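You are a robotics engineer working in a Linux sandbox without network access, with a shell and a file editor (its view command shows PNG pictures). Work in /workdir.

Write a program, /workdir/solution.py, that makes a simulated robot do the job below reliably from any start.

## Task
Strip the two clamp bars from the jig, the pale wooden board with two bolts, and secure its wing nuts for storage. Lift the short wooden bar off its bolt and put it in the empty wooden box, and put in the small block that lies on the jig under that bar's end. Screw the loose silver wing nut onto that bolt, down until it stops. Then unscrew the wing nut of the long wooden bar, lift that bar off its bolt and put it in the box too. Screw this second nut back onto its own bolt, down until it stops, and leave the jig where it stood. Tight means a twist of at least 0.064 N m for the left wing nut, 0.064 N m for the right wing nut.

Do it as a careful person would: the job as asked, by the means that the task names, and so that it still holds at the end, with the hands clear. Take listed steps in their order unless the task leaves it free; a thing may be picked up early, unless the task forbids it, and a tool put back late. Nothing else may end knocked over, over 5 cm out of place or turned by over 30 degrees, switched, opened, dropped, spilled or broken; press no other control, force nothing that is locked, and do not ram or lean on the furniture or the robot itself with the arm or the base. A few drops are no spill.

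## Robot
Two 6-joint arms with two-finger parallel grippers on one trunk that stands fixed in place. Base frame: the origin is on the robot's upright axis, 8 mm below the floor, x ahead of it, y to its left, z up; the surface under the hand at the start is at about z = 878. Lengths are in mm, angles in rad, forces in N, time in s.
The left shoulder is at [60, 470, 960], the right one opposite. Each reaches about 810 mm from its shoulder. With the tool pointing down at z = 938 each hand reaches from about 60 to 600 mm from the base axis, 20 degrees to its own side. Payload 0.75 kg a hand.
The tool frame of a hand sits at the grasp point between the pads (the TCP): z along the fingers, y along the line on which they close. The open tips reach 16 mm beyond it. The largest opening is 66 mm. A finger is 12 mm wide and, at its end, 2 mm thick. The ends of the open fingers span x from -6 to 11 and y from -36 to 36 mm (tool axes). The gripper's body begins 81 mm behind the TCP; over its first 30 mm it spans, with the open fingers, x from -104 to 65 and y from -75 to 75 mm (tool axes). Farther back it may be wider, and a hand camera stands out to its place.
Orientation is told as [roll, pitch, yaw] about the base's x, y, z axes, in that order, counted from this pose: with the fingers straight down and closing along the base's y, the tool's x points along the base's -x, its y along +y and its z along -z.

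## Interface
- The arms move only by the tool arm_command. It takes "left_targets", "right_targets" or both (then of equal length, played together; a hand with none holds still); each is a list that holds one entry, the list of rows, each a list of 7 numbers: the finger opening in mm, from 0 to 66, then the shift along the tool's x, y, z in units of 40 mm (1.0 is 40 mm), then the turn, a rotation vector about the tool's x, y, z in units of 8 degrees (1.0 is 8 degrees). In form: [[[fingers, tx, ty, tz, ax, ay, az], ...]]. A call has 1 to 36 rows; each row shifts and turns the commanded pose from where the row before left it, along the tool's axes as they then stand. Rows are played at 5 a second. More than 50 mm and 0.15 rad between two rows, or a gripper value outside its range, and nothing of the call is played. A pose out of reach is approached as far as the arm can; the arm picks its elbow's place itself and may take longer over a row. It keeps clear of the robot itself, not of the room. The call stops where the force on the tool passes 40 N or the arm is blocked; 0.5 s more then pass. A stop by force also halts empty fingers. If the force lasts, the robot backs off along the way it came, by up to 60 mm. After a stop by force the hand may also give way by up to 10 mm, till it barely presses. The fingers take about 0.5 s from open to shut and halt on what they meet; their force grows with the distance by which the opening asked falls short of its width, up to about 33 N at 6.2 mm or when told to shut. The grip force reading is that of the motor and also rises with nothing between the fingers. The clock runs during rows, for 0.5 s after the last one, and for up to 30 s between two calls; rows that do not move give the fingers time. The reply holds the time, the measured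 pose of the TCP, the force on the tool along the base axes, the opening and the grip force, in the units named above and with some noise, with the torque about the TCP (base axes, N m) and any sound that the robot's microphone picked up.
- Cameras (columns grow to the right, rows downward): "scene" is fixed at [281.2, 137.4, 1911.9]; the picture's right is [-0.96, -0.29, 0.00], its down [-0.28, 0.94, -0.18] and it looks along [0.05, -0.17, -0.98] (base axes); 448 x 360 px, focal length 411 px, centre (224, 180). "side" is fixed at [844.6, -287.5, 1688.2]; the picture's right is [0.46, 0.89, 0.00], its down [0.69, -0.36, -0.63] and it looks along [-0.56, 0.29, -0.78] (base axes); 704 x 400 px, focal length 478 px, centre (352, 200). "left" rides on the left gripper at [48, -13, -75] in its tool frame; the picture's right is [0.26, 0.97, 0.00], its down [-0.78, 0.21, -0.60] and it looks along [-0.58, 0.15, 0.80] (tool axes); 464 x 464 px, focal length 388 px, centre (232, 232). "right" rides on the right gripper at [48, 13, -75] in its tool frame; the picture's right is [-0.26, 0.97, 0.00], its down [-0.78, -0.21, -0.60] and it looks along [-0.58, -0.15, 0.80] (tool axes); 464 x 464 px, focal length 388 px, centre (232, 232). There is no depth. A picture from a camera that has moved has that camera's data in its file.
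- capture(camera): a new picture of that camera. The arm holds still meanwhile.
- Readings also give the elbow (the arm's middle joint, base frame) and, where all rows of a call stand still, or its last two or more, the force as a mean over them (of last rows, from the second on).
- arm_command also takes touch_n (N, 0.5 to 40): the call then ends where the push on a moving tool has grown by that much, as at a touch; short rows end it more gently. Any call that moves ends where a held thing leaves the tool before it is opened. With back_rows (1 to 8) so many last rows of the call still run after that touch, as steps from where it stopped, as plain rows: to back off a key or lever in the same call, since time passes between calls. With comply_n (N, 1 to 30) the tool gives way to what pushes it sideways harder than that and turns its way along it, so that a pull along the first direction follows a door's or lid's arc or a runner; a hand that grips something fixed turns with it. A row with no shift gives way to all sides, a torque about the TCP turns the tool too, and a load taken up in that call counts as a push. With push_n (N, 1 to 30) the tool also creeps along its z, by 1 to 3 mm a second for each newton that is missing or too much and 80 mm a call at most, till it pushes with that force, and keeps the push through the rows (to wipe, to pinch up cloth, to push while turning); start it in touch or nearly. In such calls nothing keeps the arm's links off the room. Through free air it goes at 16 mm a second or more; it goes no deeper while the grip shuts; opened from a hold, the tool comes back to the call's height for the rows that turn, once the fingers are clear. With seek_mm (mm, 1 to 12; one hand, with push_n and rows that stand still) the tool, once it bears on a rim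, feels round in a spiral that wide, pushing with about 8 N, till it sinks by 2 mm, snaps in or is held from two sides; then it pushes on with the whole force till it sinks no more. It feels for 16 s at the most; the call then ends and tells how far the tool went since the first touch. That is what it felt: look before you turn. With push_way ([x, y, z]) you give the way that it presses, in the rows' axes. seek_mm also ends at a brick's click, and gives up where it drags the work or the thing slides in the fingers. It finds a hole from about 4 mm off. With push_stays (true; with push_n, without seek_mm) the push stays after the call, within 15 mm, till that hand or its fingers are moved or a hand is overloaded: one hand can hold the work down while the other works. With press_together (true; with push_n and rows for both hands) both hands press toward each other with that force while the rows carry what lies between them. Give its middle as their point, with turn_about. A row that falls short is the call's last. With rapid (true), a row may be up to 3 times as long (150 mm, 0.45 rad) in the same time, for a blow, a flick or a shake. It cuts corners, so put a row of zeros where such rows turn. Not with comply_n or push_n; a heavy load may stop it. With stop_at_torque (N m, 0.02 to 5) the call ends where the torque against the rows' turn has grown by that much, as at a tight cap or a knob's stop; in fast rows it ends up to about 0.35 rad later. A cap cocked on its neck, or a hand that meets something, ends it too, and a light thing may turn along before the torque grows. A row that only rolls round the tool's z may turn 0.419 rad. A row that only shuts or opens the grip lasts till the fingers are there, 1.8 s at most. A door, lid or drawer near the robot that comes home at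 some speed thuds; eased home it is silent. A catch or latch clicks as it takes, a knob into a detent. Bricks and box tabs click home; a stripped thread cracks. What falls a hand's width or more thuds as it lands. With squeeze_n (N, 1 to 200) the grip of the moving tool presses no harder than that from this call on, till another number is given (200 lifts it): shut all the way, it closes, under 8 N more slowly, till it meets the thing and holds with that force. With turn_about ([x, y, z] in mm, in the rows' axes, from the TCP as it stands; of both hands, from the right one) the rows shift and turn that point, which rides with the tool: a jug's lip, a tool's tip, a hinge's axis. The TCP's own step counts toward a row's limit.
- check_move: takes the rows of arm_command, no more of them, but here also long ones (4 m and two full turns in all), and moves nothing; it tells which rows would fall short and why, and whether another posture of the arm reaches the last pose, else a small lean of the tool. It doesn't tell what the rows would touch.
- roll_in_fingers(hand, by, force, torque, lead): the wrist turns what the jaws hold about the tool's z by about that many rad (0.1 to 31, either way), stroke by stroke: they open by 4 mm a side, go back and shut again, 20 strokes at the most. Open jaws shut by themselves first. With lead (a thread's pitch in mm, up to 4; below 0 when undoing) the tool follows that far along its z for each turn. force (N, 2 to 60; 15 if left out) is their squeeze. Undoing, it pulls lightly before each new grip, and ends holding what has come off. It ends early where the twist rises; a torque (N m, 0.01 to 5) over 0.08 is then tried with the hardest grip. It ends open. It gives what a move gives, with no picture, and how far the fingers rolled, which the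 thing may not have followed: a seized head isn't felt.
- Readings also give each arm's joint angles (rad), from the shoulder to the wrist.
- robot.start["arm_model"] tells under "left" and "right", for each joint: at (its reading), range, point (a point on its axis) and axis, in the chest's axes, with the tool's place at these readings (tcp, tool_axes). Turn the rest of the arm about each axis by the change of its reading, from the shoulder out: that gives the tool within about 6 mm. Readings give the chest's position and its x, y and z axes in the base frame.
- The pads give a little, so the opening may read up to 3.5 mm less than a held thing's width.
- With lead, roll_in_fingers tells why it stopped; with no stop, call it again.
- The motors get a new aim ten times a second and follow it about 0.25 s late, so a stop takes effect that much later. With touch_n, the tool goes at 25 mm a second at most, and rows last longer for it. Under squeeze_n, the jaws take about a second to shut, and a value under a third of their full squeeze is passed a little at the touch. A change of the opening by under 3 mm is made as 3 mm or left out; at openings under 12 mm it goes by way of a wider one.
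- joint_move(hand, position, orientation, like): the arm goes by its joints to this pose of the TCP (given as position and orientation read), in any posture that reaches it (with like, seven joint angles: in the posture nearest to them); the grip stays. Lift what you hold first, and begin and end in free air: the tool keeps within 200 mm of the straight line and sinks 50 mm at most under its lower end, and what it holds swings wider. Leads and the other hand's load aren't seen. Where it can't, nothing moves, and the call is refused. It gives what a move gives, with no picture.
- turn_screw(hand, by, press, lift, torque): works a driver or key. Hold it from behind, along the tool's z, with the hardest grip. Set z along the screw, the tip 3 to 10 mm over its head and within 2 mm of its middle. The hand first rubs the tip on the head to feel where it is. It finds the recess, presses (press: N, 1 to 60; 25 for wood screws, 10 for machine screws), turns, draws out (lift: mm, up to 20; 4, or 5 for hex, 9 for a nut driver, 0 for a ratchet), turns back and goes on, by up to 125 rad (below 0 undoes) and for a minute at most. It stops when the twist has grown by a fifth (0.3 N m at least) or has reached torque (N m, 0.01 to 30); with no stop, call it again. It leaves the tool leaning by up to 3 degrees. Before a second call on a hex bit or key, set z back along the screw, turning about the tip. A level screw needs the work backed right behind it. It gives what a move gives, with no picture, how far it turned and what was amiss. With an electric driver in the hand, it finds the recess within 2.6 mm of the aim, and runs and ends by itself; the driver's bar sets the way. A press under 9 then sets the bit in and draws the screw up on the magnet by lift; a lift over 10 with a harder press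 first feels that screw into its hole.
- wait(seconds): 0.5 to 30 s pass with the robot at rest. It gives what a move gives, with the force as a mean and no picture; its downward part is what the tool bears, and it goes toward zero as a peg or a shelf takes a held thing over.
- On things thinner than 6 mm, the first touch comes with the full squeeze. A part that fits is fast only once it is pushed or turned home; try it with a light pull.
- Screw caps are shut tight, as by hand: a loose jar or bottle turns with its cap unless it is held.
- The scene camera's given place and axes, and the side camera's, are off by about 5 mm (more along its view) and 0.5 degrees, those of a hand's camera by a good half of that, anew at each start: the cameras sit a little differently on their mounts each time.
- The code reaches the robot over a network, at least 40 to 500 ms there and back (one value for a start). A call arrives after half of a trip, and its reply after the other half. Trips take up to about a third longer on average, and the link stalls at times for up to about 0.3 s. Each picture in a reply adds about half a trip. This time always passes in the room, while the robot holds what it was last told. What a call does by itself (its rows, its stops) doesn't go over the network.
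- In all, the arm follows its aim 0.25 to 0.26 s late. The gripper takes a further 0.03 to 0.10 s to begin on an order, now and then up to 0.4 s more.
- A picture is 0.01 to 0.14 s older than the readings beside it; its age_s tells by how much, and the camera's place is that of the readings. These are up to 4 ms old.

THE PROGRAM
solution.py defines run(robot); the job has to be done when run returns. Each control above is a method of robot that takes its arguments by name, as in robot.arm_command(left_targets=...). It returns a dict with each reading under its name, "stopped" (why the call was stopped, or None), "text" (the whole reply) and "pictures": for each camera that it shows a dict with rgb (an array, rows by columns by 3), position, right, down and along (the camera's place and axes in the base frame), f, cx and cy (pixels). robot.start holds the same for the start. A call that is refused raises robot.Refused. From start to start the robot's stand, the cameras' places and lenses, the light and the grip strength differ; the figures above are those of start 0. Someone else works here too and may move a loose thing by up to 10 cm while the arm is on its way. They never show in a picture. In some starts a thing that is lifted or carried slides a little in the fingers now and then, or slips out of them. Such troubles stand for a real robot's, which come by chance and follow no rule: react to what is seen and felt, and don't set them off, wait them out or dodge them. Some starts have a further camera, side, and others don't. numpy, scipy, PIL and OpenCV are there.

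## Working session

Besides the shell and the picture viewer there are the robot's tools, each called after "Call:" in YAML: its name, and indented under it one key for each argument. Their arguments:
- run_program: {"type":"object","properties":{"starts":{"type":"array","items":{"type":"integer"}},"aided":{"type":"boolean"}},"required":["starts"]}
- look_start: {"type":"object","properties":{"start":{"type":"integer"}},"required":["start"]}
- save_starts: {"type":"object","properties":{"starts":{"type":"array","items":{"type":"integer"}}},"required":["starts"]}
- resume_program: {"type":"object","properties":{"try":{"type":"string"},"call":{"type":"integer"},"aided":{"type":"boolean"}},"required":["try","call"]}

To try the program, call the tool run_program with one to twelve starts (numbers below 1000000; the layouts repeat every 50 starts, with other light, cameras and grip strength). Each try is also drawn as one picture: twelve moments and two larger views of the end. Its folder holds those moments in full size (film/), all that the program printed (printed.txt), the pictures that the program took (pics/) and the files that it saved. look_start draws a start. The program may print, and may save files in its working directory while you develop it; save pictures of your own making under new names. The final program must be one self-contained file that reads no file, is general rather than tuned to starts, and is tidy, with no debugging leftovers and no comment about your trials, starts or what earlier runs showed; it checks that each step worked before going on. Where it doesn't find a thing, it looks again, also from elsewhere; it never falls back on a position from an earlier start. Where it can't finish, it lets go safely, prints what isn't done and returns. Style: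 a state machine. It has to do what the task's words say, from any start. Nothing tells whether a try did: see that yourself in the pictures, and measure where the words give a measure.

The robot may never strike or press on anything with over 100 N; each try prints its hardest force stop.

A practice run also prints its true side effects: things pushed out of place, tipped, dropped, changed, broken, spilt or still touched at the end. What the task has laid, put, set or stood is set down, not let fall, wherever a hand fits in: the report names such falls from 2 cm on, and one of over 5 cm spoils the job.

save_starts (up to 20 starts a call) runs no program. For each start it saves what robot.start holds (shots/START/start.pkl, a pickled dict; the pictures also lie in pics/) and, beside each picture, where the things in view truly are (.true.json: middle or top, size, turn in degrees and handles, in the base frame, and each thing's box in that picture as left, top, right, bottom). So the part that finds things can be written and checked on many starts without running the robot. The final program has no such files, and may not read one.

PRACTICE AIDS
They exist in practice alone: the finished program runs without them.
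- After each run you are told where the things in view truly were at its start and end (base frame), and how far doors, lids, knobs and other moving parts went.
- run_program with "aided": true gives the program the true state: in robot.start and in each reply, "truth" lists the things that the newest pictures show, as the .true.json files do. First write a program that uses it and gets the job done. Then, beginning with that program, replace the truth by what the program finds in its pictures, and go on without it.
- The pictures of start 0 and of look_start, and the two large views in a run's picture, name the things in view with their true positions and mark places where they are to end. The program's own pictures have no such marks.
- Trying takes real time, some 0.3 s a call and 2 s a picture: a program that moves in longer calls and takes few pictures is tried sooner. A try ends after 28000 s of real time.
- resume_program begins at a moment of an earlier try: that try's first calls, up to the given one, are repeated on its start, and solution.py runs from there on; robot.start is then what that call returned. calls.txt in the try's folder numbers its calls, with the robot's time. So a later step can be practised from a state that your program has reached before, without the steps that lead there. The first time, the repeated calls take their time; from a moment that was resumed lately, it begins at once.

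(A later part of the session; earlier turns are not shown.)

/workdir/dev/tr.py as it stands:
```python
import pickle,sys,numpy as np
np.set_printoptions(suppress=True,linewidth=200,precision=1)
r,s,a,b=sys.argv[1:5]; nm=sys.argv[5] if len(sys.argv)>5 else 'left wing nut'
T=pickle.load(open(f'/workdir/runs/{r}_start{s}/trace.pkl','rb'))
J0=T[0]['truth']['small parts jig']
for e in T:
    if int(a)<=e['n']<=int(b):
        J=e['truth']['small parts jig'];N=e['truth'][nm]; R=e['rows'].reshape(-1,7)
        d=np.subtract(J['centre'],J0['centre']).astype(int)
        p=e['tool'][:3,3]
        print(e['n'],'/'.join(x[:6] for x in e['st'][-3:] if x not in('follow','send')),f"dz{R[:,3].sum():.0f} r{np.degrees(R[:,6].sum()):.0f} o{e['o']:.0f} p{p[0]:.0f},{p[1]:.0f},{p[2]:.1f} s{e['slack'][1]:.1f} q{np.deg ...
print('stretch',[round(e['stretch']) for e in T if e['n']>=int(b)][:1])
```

View /tmp/a.png

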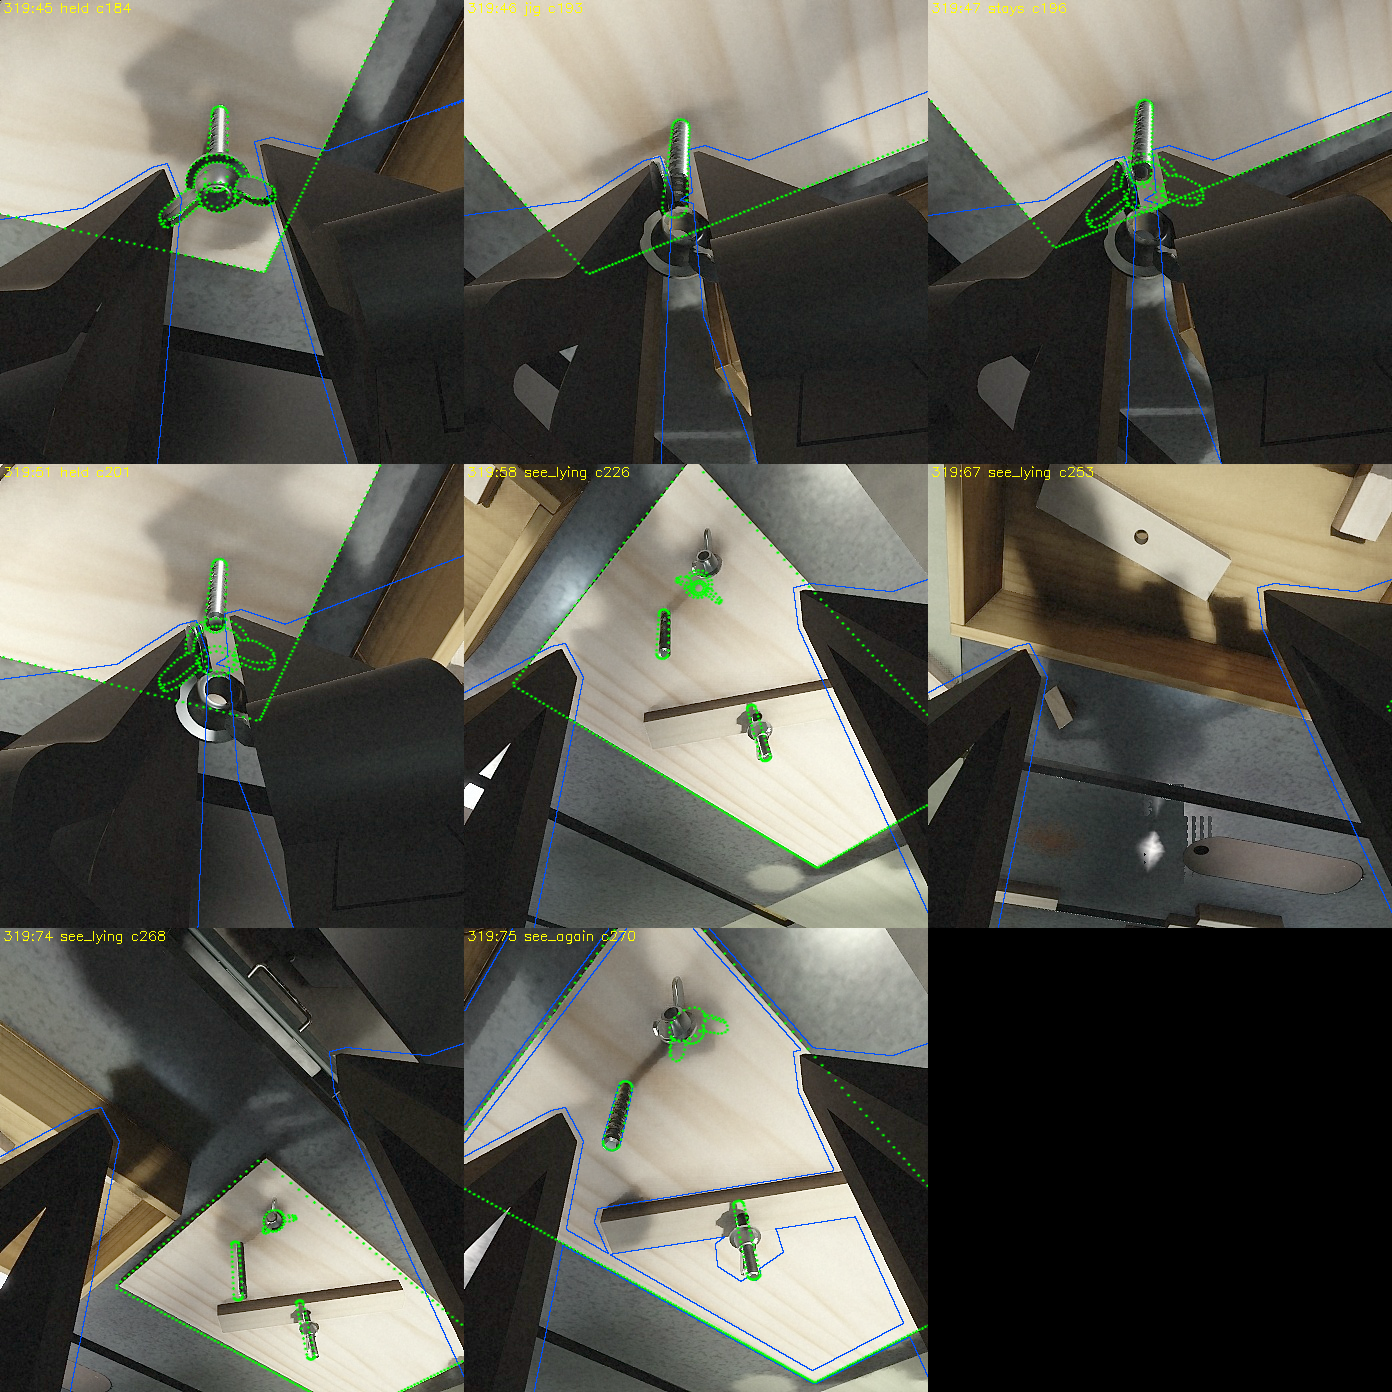

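```bash
cd /workdir; sed -n '/^class Arm/,$p' src/d_arm.py; cd dev; python tr.py 035 319 161 171 'right wing nut'; python tr.py 035 313 172 182 'right wing nut'
```

```text
class Arm:
    """Moves one hand to true poses, in spite of its readings' errors and its joints' friction."""

    def __init__(self, robot, side):
        start = robot.start
        self.robot, self.side = robot, side
        self.mirror = 1 if side == "left" else -1
        self.chain = Chain(start["arm_model"][side], np.array(start["chest position"]))
        self.errors = np.zeros(9)           # of the six joint readings, and of the arm's place
        self.read(start)
        self.aim_axes = self.reading[:3, :3]
        self.slack = np.zeros(6)            # where each joint's aim stands within its friction, -1 to 1
        self.asked_opening = OPEN
        self.told_mount = inverse(self.reading) @ Picture(start["pictures"][side]).camera
        self.mount = camera_mount(side)
        self.mount_spread = np.diag([3.0, 3.0, 3.0, 0.004, 0.004, 0.004]) ** 2
        spread = np.diag(np.r_[np.radians([1.5, 1.0, 1.0, 3.5, 3.0, 2.5]), 10, 10, 10]) ** 2
        tip = np.c_[self.chain.forward(self.joints)[1][:3], np.zeros((3, 3))]
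        self.error_spread = np.linalg.inv(np.linalg.inv(spread) + tip.T @ tip / 8.0 ** 2)

    def read(self, reply):
        self.reading = pose(reply[self.side + "_position"],
                            Rotation.from_euler("xyz", reply[self.side + "_orientation"]).as_matrix() @ TOOL_DOWN)
        self.joints = self.chain.solve(self.reading, np.array(reply[self.side + "_joint angles"])[JOINTS])
        self.force = np.array(reply[self.side + "_wrist_force"])
        self.twist = np.array(reply[self.side + "_moment"]) @ self.reading[:3, 2]
        self.opening = reply[self.side + "_opening"]
        self.reply = reply

    def tool_at(self, joints):
        return pose(self.errors[6:]) @ self.chain.forward(joints + self.errors[:6])[0]

    @property
    def tool(self):
        return self.tool_at(self.joints)

    @property
    def shoulder(self):
        return self.chain.points[1] + self.errors[6:]

    @property
    def spin(self):
        """How far the last joint has turned the tool clockwise."""
        return -self.mirror * self.joints[5]

    @property
    def downward(self):
        """The way down, in the tool's axes."""
        return (-self.reading[2, :3]).tolist()

    def stretch(self, tools):
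        return np.linalg.norm(tools[..., :3, 3] + tools[..., :3, :3] @ WRIST - self.shoulder, axis=-1)

    def outward(self, point):
        return unit((point - self.shoulder) * (1, 1, 0))

    def roll_for(self, tools):
        """About where the last joint stands for these poses of the tool."""
        outward = self.outward(tools[..., :3, 3] + tools[..., :3, :3] @ WRIST)
        across = np.cross(UP, outward)
        angle = np.arctan2(-(tools[..., :3, 0] * across).sum(-1), (tools[..., :3, 1] * across).sum(-1))
        return wrap(self.mirror * angle - self.errors[5])

    def reaches(self, tools, rise):
        """Whether the arm takes these poses with ease, and can rise from them."""
        inward = -(tools[..., :3, 2] * self.outward(tools[..., :3, 3])).sum(-1)
        return ((self.stretch(raised(tools, rise)) < EASY_REACH + 5) & (inward < 0.5)
                & (abs(self.roll_for(tools)) < ROLL_LIMIT - 0.5))

    def joints_for(self, target):
        outward = self.outward(apply(target, WRIST))
        guess = np.array([-self.mirror * np.arctan2(outward[1], outward[0]), 0.4, 1.1, 0, 1.5, self.roll_for(target)])
        joints = self.chain.solve(pose(-self.errors[6:]) @ target, guess + self.errors[:6]) - self.errors[:6]
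        joints[5] = np.clip(wrap(joints[5]), -ROLL_LIMIT, ROLL_LIMIT)
        return joints

    def upright(self, point, spin=0.0, axis=UP):
        """The tool's pose at a point, pointing against an axis, with about this spin."""
        across = unit(np.cross(axis, self.outward(point)))
        level = pose(point, np.column_stack([np.cross(axis, across), across, -axis]))
        return level @ flat_pose(0, 0, 0, spin - self.mirror * self.errors[5])

    def leaned(self, tool, pivot=None, reach=EASY_REACH):
        """The pose, leaned toward the shoulder about a point by as much as the arm's reach asks."""
        pivot = tool[:3, 3] if pivot is None else pivot
        axis = np.cross(self.outward(pivot), UP)
        for angle in np.radians(np.arange(0, 60, 0.5)):
            result = pose(pivot, turn(axis * angle)) @ pose(-pivot) @ tool
            if self.stretch(result) <= reach:
                break
        return result

    def send(self, rows, **options):
        """Plays rows of (opening, shift, turn), in mm and rad. Tells why they were stopped, if they were."""
        for first in range(0, len(rows), ROWS_PER_CALL):
            part = np.array(rows[first:first + ROWS_PER_CALL], float)
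            scaled = part / np.r_[1, [ROW_SHIFT] * 3, [ROW_TURN] * 3]
            self.read(self.robot.arm_command(**{self.side + "_targets": [scaled.tolist()]}, **options))
            self.asked_opening = part[-1, 0]
            for row in part:
                self.aim_axes = self.aim_axes @ turn(row[4:])
            if self.reply["stopped"] or "out of reach" in self.reply["text"]:
                self.aim_axes = self.reading[:3, :3]
                self.slack[:] = 0
                return self.reply["stopped"] or "out of reach"
        return None

    def follow(self, path, opening=None, rest=1, **options):
        """Leads the joints along a path, each ahead by its friction."""
        opening = self.asked_opening if opening is None else opening
        start, slack, last, aims = self.joints, self.slack.copy(), self.joints, []
        for joints in path:
            wanted = np.where(abs(joints - last) > 1e-4, np.sign(joints - last), slack)
            if abs(wanted - slack)[1] > 0.5:
                aims.append(last + (wanted - self.slack) * FRICTION)
            slack, last = wanted, joints
            aims.append(joints + (slack - self.slack) * FRICTION)
        lag = self.aim_axes @ self.reading[:3, :3].T
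        rows, before = [], self.chain.forward(start)[0]
        for aim in aims:
            step = step_between(before, self.chain.forward(aim)[0])
            parts = int(max(np.linalg.norm(step[:3]) / ROW_SHIFT, np.linalg.norm(step[3:]) / ROW_TURN)) + 1
            for part in [step / parts] * parts:
                rows.append([opening, *(part[:3] @ lag @ before[:3, :3]), *(part[3:] @ before[:3, :3])])
                before = nudged(before, part)
        stopped = self.send(rows + [[opening] + [0] * 6] * rest, **options)
        if not stopped:
            moved = self.joints - start
            stuck = self.slack + (aims[-1] - self.joints) / np.maximum(FRICTION, 1e-3)
            self.slack = np.where(abs(moved) > 0.02, slack, np.clip(stuck, -1, 1))
        return stopped

    def path(self, start, goal, pace, rate=0.12):
        """Joint angles that take the wrist along a straight line, by at most pace mm and rate rad a step."""
        before, after = (self.chain.forward(joints)[0] for joints in (start, goal))
        first, last = apply(before, WRIST), apply(after, WRIST)
        swing = abs(goal - start)
        shift = max(np.linalg.norm(last - first), np.linalg.norm((after - before)[:3, 3]))
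        angle = np.hypot(swing[5] + swing[0], 1.2 * np.linalg.norm((after - before)[:3, 2]))
        count = int(max(shift / pace, angle / rate)) + 1
        path = []
        for share in np.arange(1, count + 1) / count:
            joints = start + share * (goal - start)
            tool = self.chain.forward(joints)[0]
            tool[:3, 3] += first + share * (last - first) - apply(tool, WRIST)
            path.append(self.chain.solve(tool, joints))
        return path

    def move(self, target, opening=None, pace=35.0, **options):
        """Goes straight to a true pose."""
        return self.follow(self.path(self.joints, self.joints_for(target), pace), opening, **options)

    def lower(self, target, sideways=0.8):
        """Comes down the last stretch to a pose, and corrects what the fingertips are still off by."""
        for _ in range(3):
            if self.move(target, pace=8.0) or (self.tool - target)[2, 3] < 1.5:
                break
        self.ease()
        tip = apply(target, UP * FINGERTIP)
        for _ in range(2):
            if np.hypot(*apply(inverse(self.tool), tip)[:2]) > sideways:
                self.trim(tip, FINGERTIP)

    def ease(self):
        """Takes back most of the lead that the shoulder's aim has, so that the hand does not creep on."""
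        change = np.zeros(6)
        change[1] = -0.6 * self.slack[1] * FRICTION[1]
        step = inverse(self.chain.forward(self.joints)[0]) @ self.chain.forward(self.joints + change)[0]
        self.send([[self.asked_opening, *step[:3, 3], *turn_vector(step[:3, :3])]])
        self.slack[1] *= 0.4

    def settle(self, target, sideways, lengthways, tries):
        """Corrects the tool's pose until it is within these distances of the target."""
        for _ in range(tries):
            miss = step_between(self.tool, target)
            local = miss[:3] @ target[:3, :3]
            if np.hypot(*local[:2]) < sideways and abs(local[2]) < lengthways and np.linalg.norm(miss[3:]) < 0.03:
                return
            if np.linalg.norm(miss[:3]) > 8 or np.linalg.norm(miss[3:]) > 0.022:
                stopped = self.move(target, pace=15.0)
            else:
                weights, free, change = np.array([1, 1, 1, 40, 40, 100.0]), [0, 2, 3, 4, 5], np.zeros(6)
                slopes = self.chain.forward(self.joints + self.errors[:6])[1][:, free]
                change[free] = np.linalg.lstsq(slopes * weights[:, None], miss * weights, rcond=None)[0]
                stopped = self.follow([self.joints + change])
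            if stopped:
                return

    def trim(self, point, reach):
        """Brings the tool's axis onto a point that lies this far beyond the TCP, by the joints that do not stick."""
        tool = self.tool
        slopes = self.chain.forward(self.joints + self.errors[:6])[1][:, [0, 3, 4]]
        shifts = tool[:3, :2].T @ (slopes[:3] + np.cross(slopes[3:].T, tool[:3, 2] * reach).T)
        miss = apply(inverse(tool), point)[:2]
        change = np.zeros(6)
        change[[0, 3, 4]] = np.linalg.lstsq(np.vstack([shifts, 30 * slopes[3:]]), np.r_[miss, 0, 0, 0], rcond=None)[0]
        self.follow([self.joints + change], rest=0)

    def dip_row(self, depth, opening):
        """A row that moves the aim along the tool's axis by the elbow alone, which sticks less than the shoulder."""
        tool, slopes = self.chain.forward(self.joints)
        change = np.zeros(6)
        change[2:] = np.linalg.solve(np.vstack([tool[:3, 2] @ slopes[:3, 2:], slopes[3:, 2:]]), [depth, 0, 0, 0])
        return [opening, *(tool[:3, :3].T @ slopes[:3] @ change), 0, 0, 0]

    def roll_rows(self, angle, opening, advance=0.0, rate=0.41):
        """Rows that turn the tool about its own axis; above 0 is clockwise as seen from behind it."""
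        count = int(abs(angle) / rate) + 1
        return [[opening, 0, 0, advance / count, 0, 0, angle / count]] * count

    def grip(self, opening, squeeze=200.0):
        self.send([[opening] + [0] * 6] * 2, squeeze_n=squeeze)

    def look(self):
        """A picture from this hand, with the camera at its true pose and the fingers masked."""
        picture = Picture(self.robot.capture(camera=self.side)["pictures"][self.side])
        self.reading = picture.camera @ inverse(self.told_mount)
        self.joints = self.chain.solve(self.reading, self.joints)
        return self.place_camera(picture)

    def place_camera(self, picture):
        picture.camera = self.tool @ self.mount
        picture.covered[:] = 0
        for body in finger_bodies(self.opening):
            picture.cover(apply(self.tool, body))
        return picture

    def calibrate_mount(self, picture):
        """Finds how the camera sits on the hand, from the fingers that it shows."""
        picture.covered[:] = 0
        tool = self.tool
        lever = doubt_about(tool, np.ones(3), np.ones(3), pose(picture.camera[:3, 3], tool[:3, :3]))
        fit = Fit(picture, finger_edges(self.opening), tool, lever @ np.linalg.cholesky(self.mount_spread), 0.04)
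        fit.search((5, 3, 2, 1), 600).polish()
        if fit.support > 0.5:
            self.mount = inverse(fit.pose) @ picture.camera
            spread = np.linalg.solve(lever, np.linalg.solve(lever, fit.spread).T)
            self.mount_spread = spread + np.diag([0.2, 0.2, 0.2, 5e-4, 5e-4, 5e-4]) ** 2
        self.place_camera(picture)
        return fit.support > 0.5

    def calibrate_joints(self, picture, solids, landmark):
        """Finds the errors of the joint readings, from a thing whose pose is taken as known."""
        def effect():
            lever = doubt_about(landmark, np.ones(3), np.ones(3), pose(self.tool[:3, 3]))
            return -lever @ np.c_[self.chain.forward(self.joints + self.errors[:6])[1], np.eye(6)[:, :3]]

        noise = np.diag([1.0, 1.0, 1.0, 0.003, 0.003, 0.004]) ** 2
        doubt = np.linalg.cholesky(effect() @ self.error_spread @ effect().T + 4 * noise)
        fit = Fit(picture, solids, landmark, doubt, 0.08).search((12, 8, 5, 3, 2, 1), 2000).polish()
        if fit.support < 0.5 or fit.seen < 0.3:
            return False
        seen, prior = inverse(picture.camera) @ fit.pose, self.errors
        for _ in range(3):
            slopes = effect()
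            gain = self.error_spread @ slopes.T @ np.linalg.inv(slopes @ self.error_spread @ slopes.T + noise + fit.spread)
            miss = step_between(landmark, self.tool @ self.mount @ seen)
            self.errors = prior + gain @ (miss + slopes @ (self.errors - prior))
        self.error_spread = self.error_spread - gain @ slopes @ self.error_spread
        self.place_camera(picture)
        return True

    def facing(self, point, distance, axes):
        """A pose with about these axes, from which the camera has a point in the clear part of its picture."""
        sight = apply(self.mount, distance * unit(np.array([0.0, -0.28, 1.0])))
        return self.leaned(pose(point, axes) @ pose(-sight), point)

    def view_pose(self, point, distance, bearing=None):
        """A pose for looking down at a point, along a bearing or else away from the shoulder."""
        if bearing is None:
            return self.facing(point, distance, self.upright(point)[:3, :3])
        ahead = TOOL_DOWN @ self.mount[:3, 2]
        return self.facing(point, distance, turn(UP * (bearing - np.arctan2(ahead[1], ahead[0]))) @ TOOL_DOWN)

    @property
    def parked(self):
        return self.upright(self.shoulder + (220, -self.mirror * 110, 150))
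162 take/pick/grip dz0 r0 o45 p358,-24,989.1 s1.0 q36.83 f4 J2,3,0 y1 t5 N347,4,899 t5
163 go/move dz47 r-4 o45 p355,-11,942.1 s1.0 q41.29 f7 J2,3,0 y1 t5 N347,4,899 t5
164 go/move dz13 r-0 o45 p351,-10,927.4 s1.0 q42.10 f7 J2,3,0 y1 t5 N347,4,899 t5
166 lower/move dz21 r1 o45 p354,-9,909.0 s0.5 q42.96 f7 J2,3,0 y1 t5 N347,4,899 t5
167 pick/lower/ease dz-2 r0 o45 p354,-9,908.4 s0.3 q43.03 f2 J2,3,0 y1 t5 N347,4,899 t5
168 lower/trim dz0 r0 o45 p354,-9,908.2 s0.1 q43.02 f5 J2,3,0 y1 t5 N347,4,899 t5
169 lower/trim dz0 r0 o45 p353,-11,906.2 s0.1 q43.05 f3 J2,3,0 y1 t5 N347,4,899 t5
170 take/pick/grip dz0 r0 o27 p353,-11,906.2 s0.1 q43.04 f2 J2,3,0 y1 t5 N347,2,899 t4
171 go/move dz-71 r0 o27 p353,-15,974.1 s0.1 q42.94 f-10 J2,3,0 y1 t5 N347,-1,967 t4
stretch [586]
172 take/pick/grip dz0 r0 o46 p345,36,997.3 s-1.0 q27.45 f1 J1,-16,0 y2 t5 N351,25,882 t5
173 go/move dz52 r3 o46 p362,5,961.5 s-1.0 q36.34 f-2 J1,-16,0 y2 t5 N351,25,882 t5
174 go/move dz34 r-0 o46 p363,1,934.5 s1.0 q37.42 f6 J1,-16,0 y2 t5 N351,25,882 t5
175 pick/settle dz4 r-0 o46 p362,1,930.0 s1.0 q37.50 f6 J1,-16,0 y2 t5 N351,25,882 t5
177 lower/move dz-1 r-2 o46 p359,5,906.0 s0.9 q36.63 f-1 J1,-16,0 y2 t5 N351,25,882 t5
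178 pick/lower/ease dz6 r0 o46 p358,6,905.2 s-1.0 q36.37 f-1 J1,-16,0 y2 t5 N351,25,882 t5
179 lower/trim dz0 r-0 o46 p359,4,905.2 s-0.4 q36.40 f1 J2,-16,0 y2 t5 N351,25,882 t5
180 lower/trim dz0 r-0 o46 p359,4,905.2 s-0.4 q36.40 f-4 J2,-16,0 y2 t5 N351,25,882 t5
181 take/pick/grip dz0 r0 o27 p360,4,905.4 s-0.4 q36.38 f1 J2,-16,0 y2 t5 N351,25,882 t5
182 go/move dz-87 r0 o27 p366,1,987.2 s-0.4 q35.18 f-7 J2,-16,0 y2 t5 N358,19,964 t5
stretch [565]
```

```bash
cd /workdir; for r in 030 031 032 035; do for d in runs/${r}_start*; do echo -n "$(basename $d | sed s/_start/:/) "; grep -E "picked (right|left) wing nut|askew" $d/out.txt | sed -E 's/.*askew.*/ASK/; s/.*nut ([lr]) [-0-9.]+ +(MAKESHIFT)? *([0-9.]+) \[ *[-0-9.]+ +[-0-9.]+ +([-0-9.]+) *\].*/\1\3@\4/' | tr '\n' ' '; echo; done; done
```

```text
030:101 l28.3@21.4 l28.3@21. 
030:104 r28.2@18.8 l28.2@18.4 l28.2@20.1 
030:109 r28.1@18.5 l25.5@16.6 l28.1@19.8 
030:11 
030:112 r28.2@19.8 l28.2@20.1 l28.2@19.8 
030:115 r28.3@19.7 l28.3@18.2 ASK l28.3@18.1 ASK l26.6@14.7 
030:123 r28.4@20.1 ASK r28.4@20.3 l28.4@20.6 ASK l28.4@19. 
030:135 r28.1@17.2 ASK r26.8@16.2 l27.5@16.7 ASK l26.3@14.6 
030:140 r28.3@19.5 l25.8@16.6 l28.3@21. 
030:148 r28.1@19.9 l28.1@18.8 
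030:3 
030:46 
031:11 
031:16 
031:205 r28.2@19.2 l25.7@16.6 ASK l28.2@19. 
031:210 r28.0@20.5 l28.0@20.2 l28.0@18.6 
031:214 r28.1@18.1 l28.1@20.1 l28.1@21. ASK l28.1@19.8 
031:220 l28.4@22.7 l28.4@18.6 l28.4@20.1 
031:223 r28.2@17. ASK r28.2@20.4 l28.2@20.7 
031:233 r28.2@17.9 l26.0@17.5 ASK l28.2@18.5 r26.9@17.4 l28.2@18.6 
031:27 
031:3 
031:31 
031:46 
032:1 r28.1@18.4 
032:11 
032:16 
032:205 r28.2@19.8 l26.8@15.1 l28.2@19.2 ASK l28.2@21.8 ASK l28.2@18.9 
032:233 r28.2@19.5 l28.2@18.6 l28.2@20.4 
032:27 r28.2@21.7 
032:3 
032:31 
032:4 r28.2@19.2 
032:46 
035:1 r28.1@19.4 
035:27 r28.2@19.9 l10.8@21.2 l28.2@20.2 l12.1@20.9 l28.2@17.6 l12.5@19.8 l28.2@18.6 l28.2@22.1 l28.2@20.3 l13.2@18.1 l28.2@19.9 
035:306 r28.3@18.5 l28.3@19.8 l28.3@21. 
035:308 r28.3@18.7 l28.3@20. ASK l28.3@18.7 l28.3@17.7 
035:313 r28.0@20.8 l28.0@17.9 ASK l26.8@15. 
035:319 r28.3@18.1 ASK r26.8@14.8 ASK 
035:321 r28.3@21.4 l28.3@18.4 l28.3@20. 
035:324 r25.5@17.1 l28.2@18.4 l28.2@17.8 
035:4 r28.2@18.7 l11.7@20.2 l28.2@20.4 l28.2@16.5 l28.2@18.2 l11.1@20.1 l28.2@19.7 r26.7@15.7 l10.5@21. 
```

```bash
cd /workdir; sed -n '1,/^BOARD_SIZE/p' src/b_shape.py; cat dev/plan.py | head -30; grep -n "def keep" -A8 dev/hx.py; ls runs | tr '\n' ' ' | tail -c 1500; nproc
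```

```text
# ---------------------------------------------------------------- shapes

class Solid:
    """A convex part of a thing, with the edges by which a camera can know it.

    brightness is +1 where the part is brighter than what lies around it, -1 where darker and
    0 where either may be. With rim only the edges of its top count.
    """

    def __init__(self, corners, brightness=0, rim=False):
        self.corners = np.asarray(corners, float)
        self.brightness, self.rim = brightness, rim
        hull = ConvexHull(self.corners)
        self.planes = np.unique(hull.equations.round(6), axis=0)
        ends, normals = [], []
        for face, neighbours in enumerate(hull.neighbors):
            for corner, other in enumerate(neighbours):
                pair = hull.equations[[face, other], :3]
                wanted = not rim or pair[:, 2].max() > 0.9
                if wanted and other > face and pair[0] @ pair[1] < 0.9995:
                    ends.append(np.delete(hull.simplices[face], corner))
                    normals.append(pair[np.argsort(pair[:, 2])])
        self.ends = np.array(ends, int).reshape(-1, 2)
        self.normals = np.array(normals).reshape(-1, 2, 3)
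        self.sharp = (self.normals[:, 0] * self.normals[:, 1]).sum(1) < 0.6

    def shifted(self, shift):
        return Solid(self.corners + shift, self.brightness, self.rim)

    def edges_seen(self, eye):
        facing = (self.normals * (eye - self.corners[self.ends[:, 0]])[:, None]).sum(2) > 0
        return np.flatnonzero((facing[:, 0] != facing[:, 1]) | (facing.all(1) & self.sharp))

    def hides(self, points, eye):
        near = points @ self.planes[:, :3].T + self.planes[:, 3] + 0.05
        rate = (eye - points) @ self.planes[:, :3].T
        share = -near / np.where(abs(rate) < 1e-9, 1e-9, rate)
        enter = np.where(rate < 0, share, 0).max(1).clip(0)
        leave = np.where(rate >= 0, share, 1).min(1).clip(max=1)
        return enter < leave


class Strokes:
    """Edges that are given one by one: start, end, and the way out of the part that they bound."""

    def __init__(self, strokes, brightness):
        strokes = np.asarray(strokes, float)
        self.corners = strokes[:, :2].reshape(-1, 3)
        self.ends = np.arange(len(self.corners)).reshape(-1, 2)
        self.normals = strokes[:, 2:]
        self.brightness = brightness

    def edges_seen(self, eye):
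        return range(len(self.ends))

    def hides(self, points, eye):
        return np.zeros(len(points), bool)


def cuboid(centre, size):
    signs = np.array([[x, y, z] for x in (-1, 1) for y in (-1, 1) for z in (-1, 1)])
    return np.asarray(centre, float) + signs * np.asarray(size) / 2


def lathed(profile, centre=(0, 0, 0), sides=20):
    angles = np.arange(sides) * 2 * np.pi / sides
    return np.array([[radius * np.cos(a), radius * np.sin(a), z]
                     for radius, z in profile for a in angles]) + centre


def bore(radius, centre):
    ring = lathed([(radius, 0)], sides=12)
    return Strokes(np.stack([ring + centre, np.roll(ring, 1, 0) + centre, ring], 1), brightness=-1)


class Outline:
    """Points along the edges of a thing that can be seen from one place, in the thing's frame."""

    def __init__(self, solids, eye, spacing, others=()):
        rows = []
        for number, solid in enumerate(solids):
            for edge in solid.edges_seen(eye):
                first, last = solid.ends[edge]
                start, end = solid.corners[first], solid.corners[last]
                span = np.linalg.norm(np.cross(end - start, unit(eye - start)))
                count = max(1, round(span / spacing))
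                for share in (np.arange(count) + 0.5) / count:
                    rows.append([*(start + share * (end - start)), *unit(end - start),
                                 *solid.normals[edge, 0], solid.brightness, min(1, span / spacing),
                                 number, first, last, share])
        rows = np.array(rows).reshape(-1, 15)
        for solid in solids:
            rows = rows[~solid.hides(rows[:, :3], eye)]
        for relation, other in others:
            for solid in other:
                rows = rows[~solid.hides(apply(relation, rows[:, :3]), apply(relation, eye))]
        self.rows = rows
        self.points, self.tangents, outward = rows[:, :3], rows[:, 3:6], rows[:, 6:9]
        self.tangents *= np.sign((np.cross(self.tangents, outward) * (self.points - eye)).sum(1))[:, None]
        self.brightness, self.weights = rows[:, 9], rows[:, 10]


# The jig's frame lies in the middle of the board's top: x away from the robot, y to its left.
# The board rests on its near edge and on a runner, so it slopes.
BOARD_SIZE = np.array([185.0, 356.0, 9.0])
from eng import *
for _f in ('d_arm','e_bench','f_move','g_nuts','h_job'): exec(open(f'/workdir/src/{_f}.py').read())
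class R: pass
def setup(s):
    r=R(); r.start=start(s); T=truth(s); b=Bench(); J=jigtruth(T)
    b.table=flat_pose(J[0,3],J[1,3],J[2,3]-16.8,heading(J)); b.jig=b.home=J; b.box=b.table@pose((23.5,-330,0))
    b.short_bar.pose=J@pose((-15.9,-133.8,19.3),Rot.from_euler('xyz',[-4.3,-7.1,-30.9],degrees=True).as_matrix())@pose((0,0,-6))
    b.long_bar.pose=J@flat_pose(-8.5,-32.3,0,np.radians(-36.2)); b.block.pose=J@flat_pose(-2.6,-159.4,0,np.radians(30))
    b.nuts['right'].pose=b.table@flat_pose(-107,-230,0,np.pi/2); b.nuts['left'].pose=b.bolt('left',27)
    for t in(b.short_bar,b.long_bar,b.nuts['left']): t.bolt=t.home_bolt
    return b,Porter(r,b)
def fake(b,P,out):
    def pick(arm,grip): P.arm=arm; P.load=grip.thing; grip.thing.held=inverse(grip.tool); grip.thing.bolt=None; out.append(f'{arm.side[0]}{grip.lean:.0f}')
    def put(pl,play=16):
        th=P.load; th.pose=pl; l=inverse(b.jig)@pl; rm=b.room(apply(pl@inverse(th.held),hand_points(35)),th); th.held=P.load=None
        if b.over_board(pl[:3,3]): out.append(f'({l[0,3]:.0f},{l[1,3]:.0f},{np.degrees(heading(l)):.0f})')
        else: out.append(f'[{rm:.0f} {b.room(apply(pl,th.underside+UP*5),th):.0f}]')
    P.pick,P.put=pick,put; P.view=P.travel=P.overview=b.box_moved=lambda *a:None; b.see_again=b.see_box=lambda *a,**k:True; X=R(); X.without=lambda *a:0; Arm.look=lambda s:X
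if __name__=='__main__':
  for s in map(int,sys.argv[1:]):
    b,P=setup(s); out=[]; t0=time.time(); fake(b,P,out)
    try:
        for th in(b.short_bar,b.block,b.nuts['right'],b.long_bar,b.nuts['left']):
            out.append('|'); t=Turner(P,th.home_bolt or 'right'); b.place_jig(t.jig_place)
            if th is b.long_bar:
                n=P.load=t.nut; n.held=inverse(Grip(n,0,1,0).tool); n.bolt=None; P.arm=t.arm; t.arm.joints=t.arm.joints_for(t.station(90,-SPIN)); P.set_aside()
            if th.is_nut: P.take(th,lambda arm,grip:0 if arm is t.arm and grip.lean==0 else NEVER); th.pose=b.bolt(th.home_bolt,27); th.held=None
            else: P.stow(th)
    except Setback as e: out.append('FAIL '+str(e))
    print(s,' '.join(out))
26:def keep(P,tag,*items):
27-    LOG.append(dict(tag=f'{tag} c{SPY.n}',png=cv2.imencode('.jpg',P.rgb.astype(np.uint8),[cv2.IMWRITE_JPEG_QUALITY,95])[1],f=P.focus,camera=P.camera,cov=cv2.imencode('.png',P.covered)[1],items=[i for i in items if i[0] is not None],truth=dict(TRUTH))); return len(LOG)-1
28-def dump(): pickle.dump(LOG,open('log.pkl','wb'))
29-def fs(F): return f'm{F.merit:.2f} s{F.support:.2f} v{F.seen:.2f}'
30-IDS={(427, 135): 0, (412, 243): 1, (431, 151): 2, (339, 175): 3, (402, 142): 4, (404, 145): 5, (402, 138): 6, (462, 198): 7, (423, 152): 8, (423, 157): 9, (445, 187): 10, (378, 121): 11, (390, 153): 12, (388, 162): 13, (458, 142): 14, (549, 72): 15, (408, 75): 16, (388, 231): 17, (383, 88): 18, (391, 120): 19, (511, 206): 20, (380, 175): 21, (394, 172): 22, (508, 95): 23, (426, 149): 24, (376, 122): 25, (413, 98): 26, (363, 135): 27, (428, 218): 28, (389, 149): 29, (388, 236): 30, (382, 197): 31, (393, 133): 32, (397, 159): 33, (384, 176): 34, (491, 80): 35, (441, 151): 36, (382, 126): 37, (399, 91): 38, (369, 126): 39, (416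, 184): 40, (387, 146): 41, (393, 211): 42, (385, 185): 43, (414, 138): 44, (395, 138): 45, (388, 232): 46, (379, 180): 47, (392, 112): 48, (407, 120): 49}
31-def layout(): 
32-    c=SPY.first['small parts jig']['centre']; return IDS[min(IDS,key=lambda k:abs(k[0]-c[0])+abs(k[1]-c[1]))]
33-SW=[]
34-_sweep=sweep
start3 011_start30 011_start35 011_start46 012_start17 012_start3 012_start30 012_start46 013_start11 013_start17 013_start27 013_start3 013_start30 013_start46 014_start11 014_start17 014_start27 014_start3 014_start30 014_start46 015_start17 015_start3 015_start30 015_start31 016_start11 016_start16 016_start3 016_start30 017_start11 017_start3 017_start30 018_start0 018_start11 018_start3 018_start30 019_start0 019_start11 019_start15 019_start3 019_start30 019_start35 020_start30 021_start30 022_start30 023_start30 024_start30 025_start30 026_start30 027_start0 027_start1 027_start15 027_start23 027_start30 027_start7 028_start0 028_start15 028_start2 028_start20 028_start23 028_start30 028_start35 028_start7 029_start11 029_start15 029_start2 029_start23 029_start3 029_start46 029_start7 030_start101 030_start104 030_start109 030_start11 030_start112 030_start115 030_start123 030_start135 030_start140 030_start148 030_start3 030_start46 031_start11 031_start16 031_start205 031_start210 031_start214 031_start220 031_start223 031_start233 031_start27 031_start3 031_start31 031_start46 032_start1 032_start11 032_start16 032_start205 032_start233 032_start27 032_start3 032_start31 032_start4 032_start46 033_start1 033_start11 033_start16 033_start27 033_start31 033_start4 033_start46 034_start1 034_start11 034_start16 034_start27 034_start31 034_start4 034_start46 035_start1 035_start27 035_start306 035_start308 035_start313 035_start319 035_start321 035_start324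 035_start4 2
```

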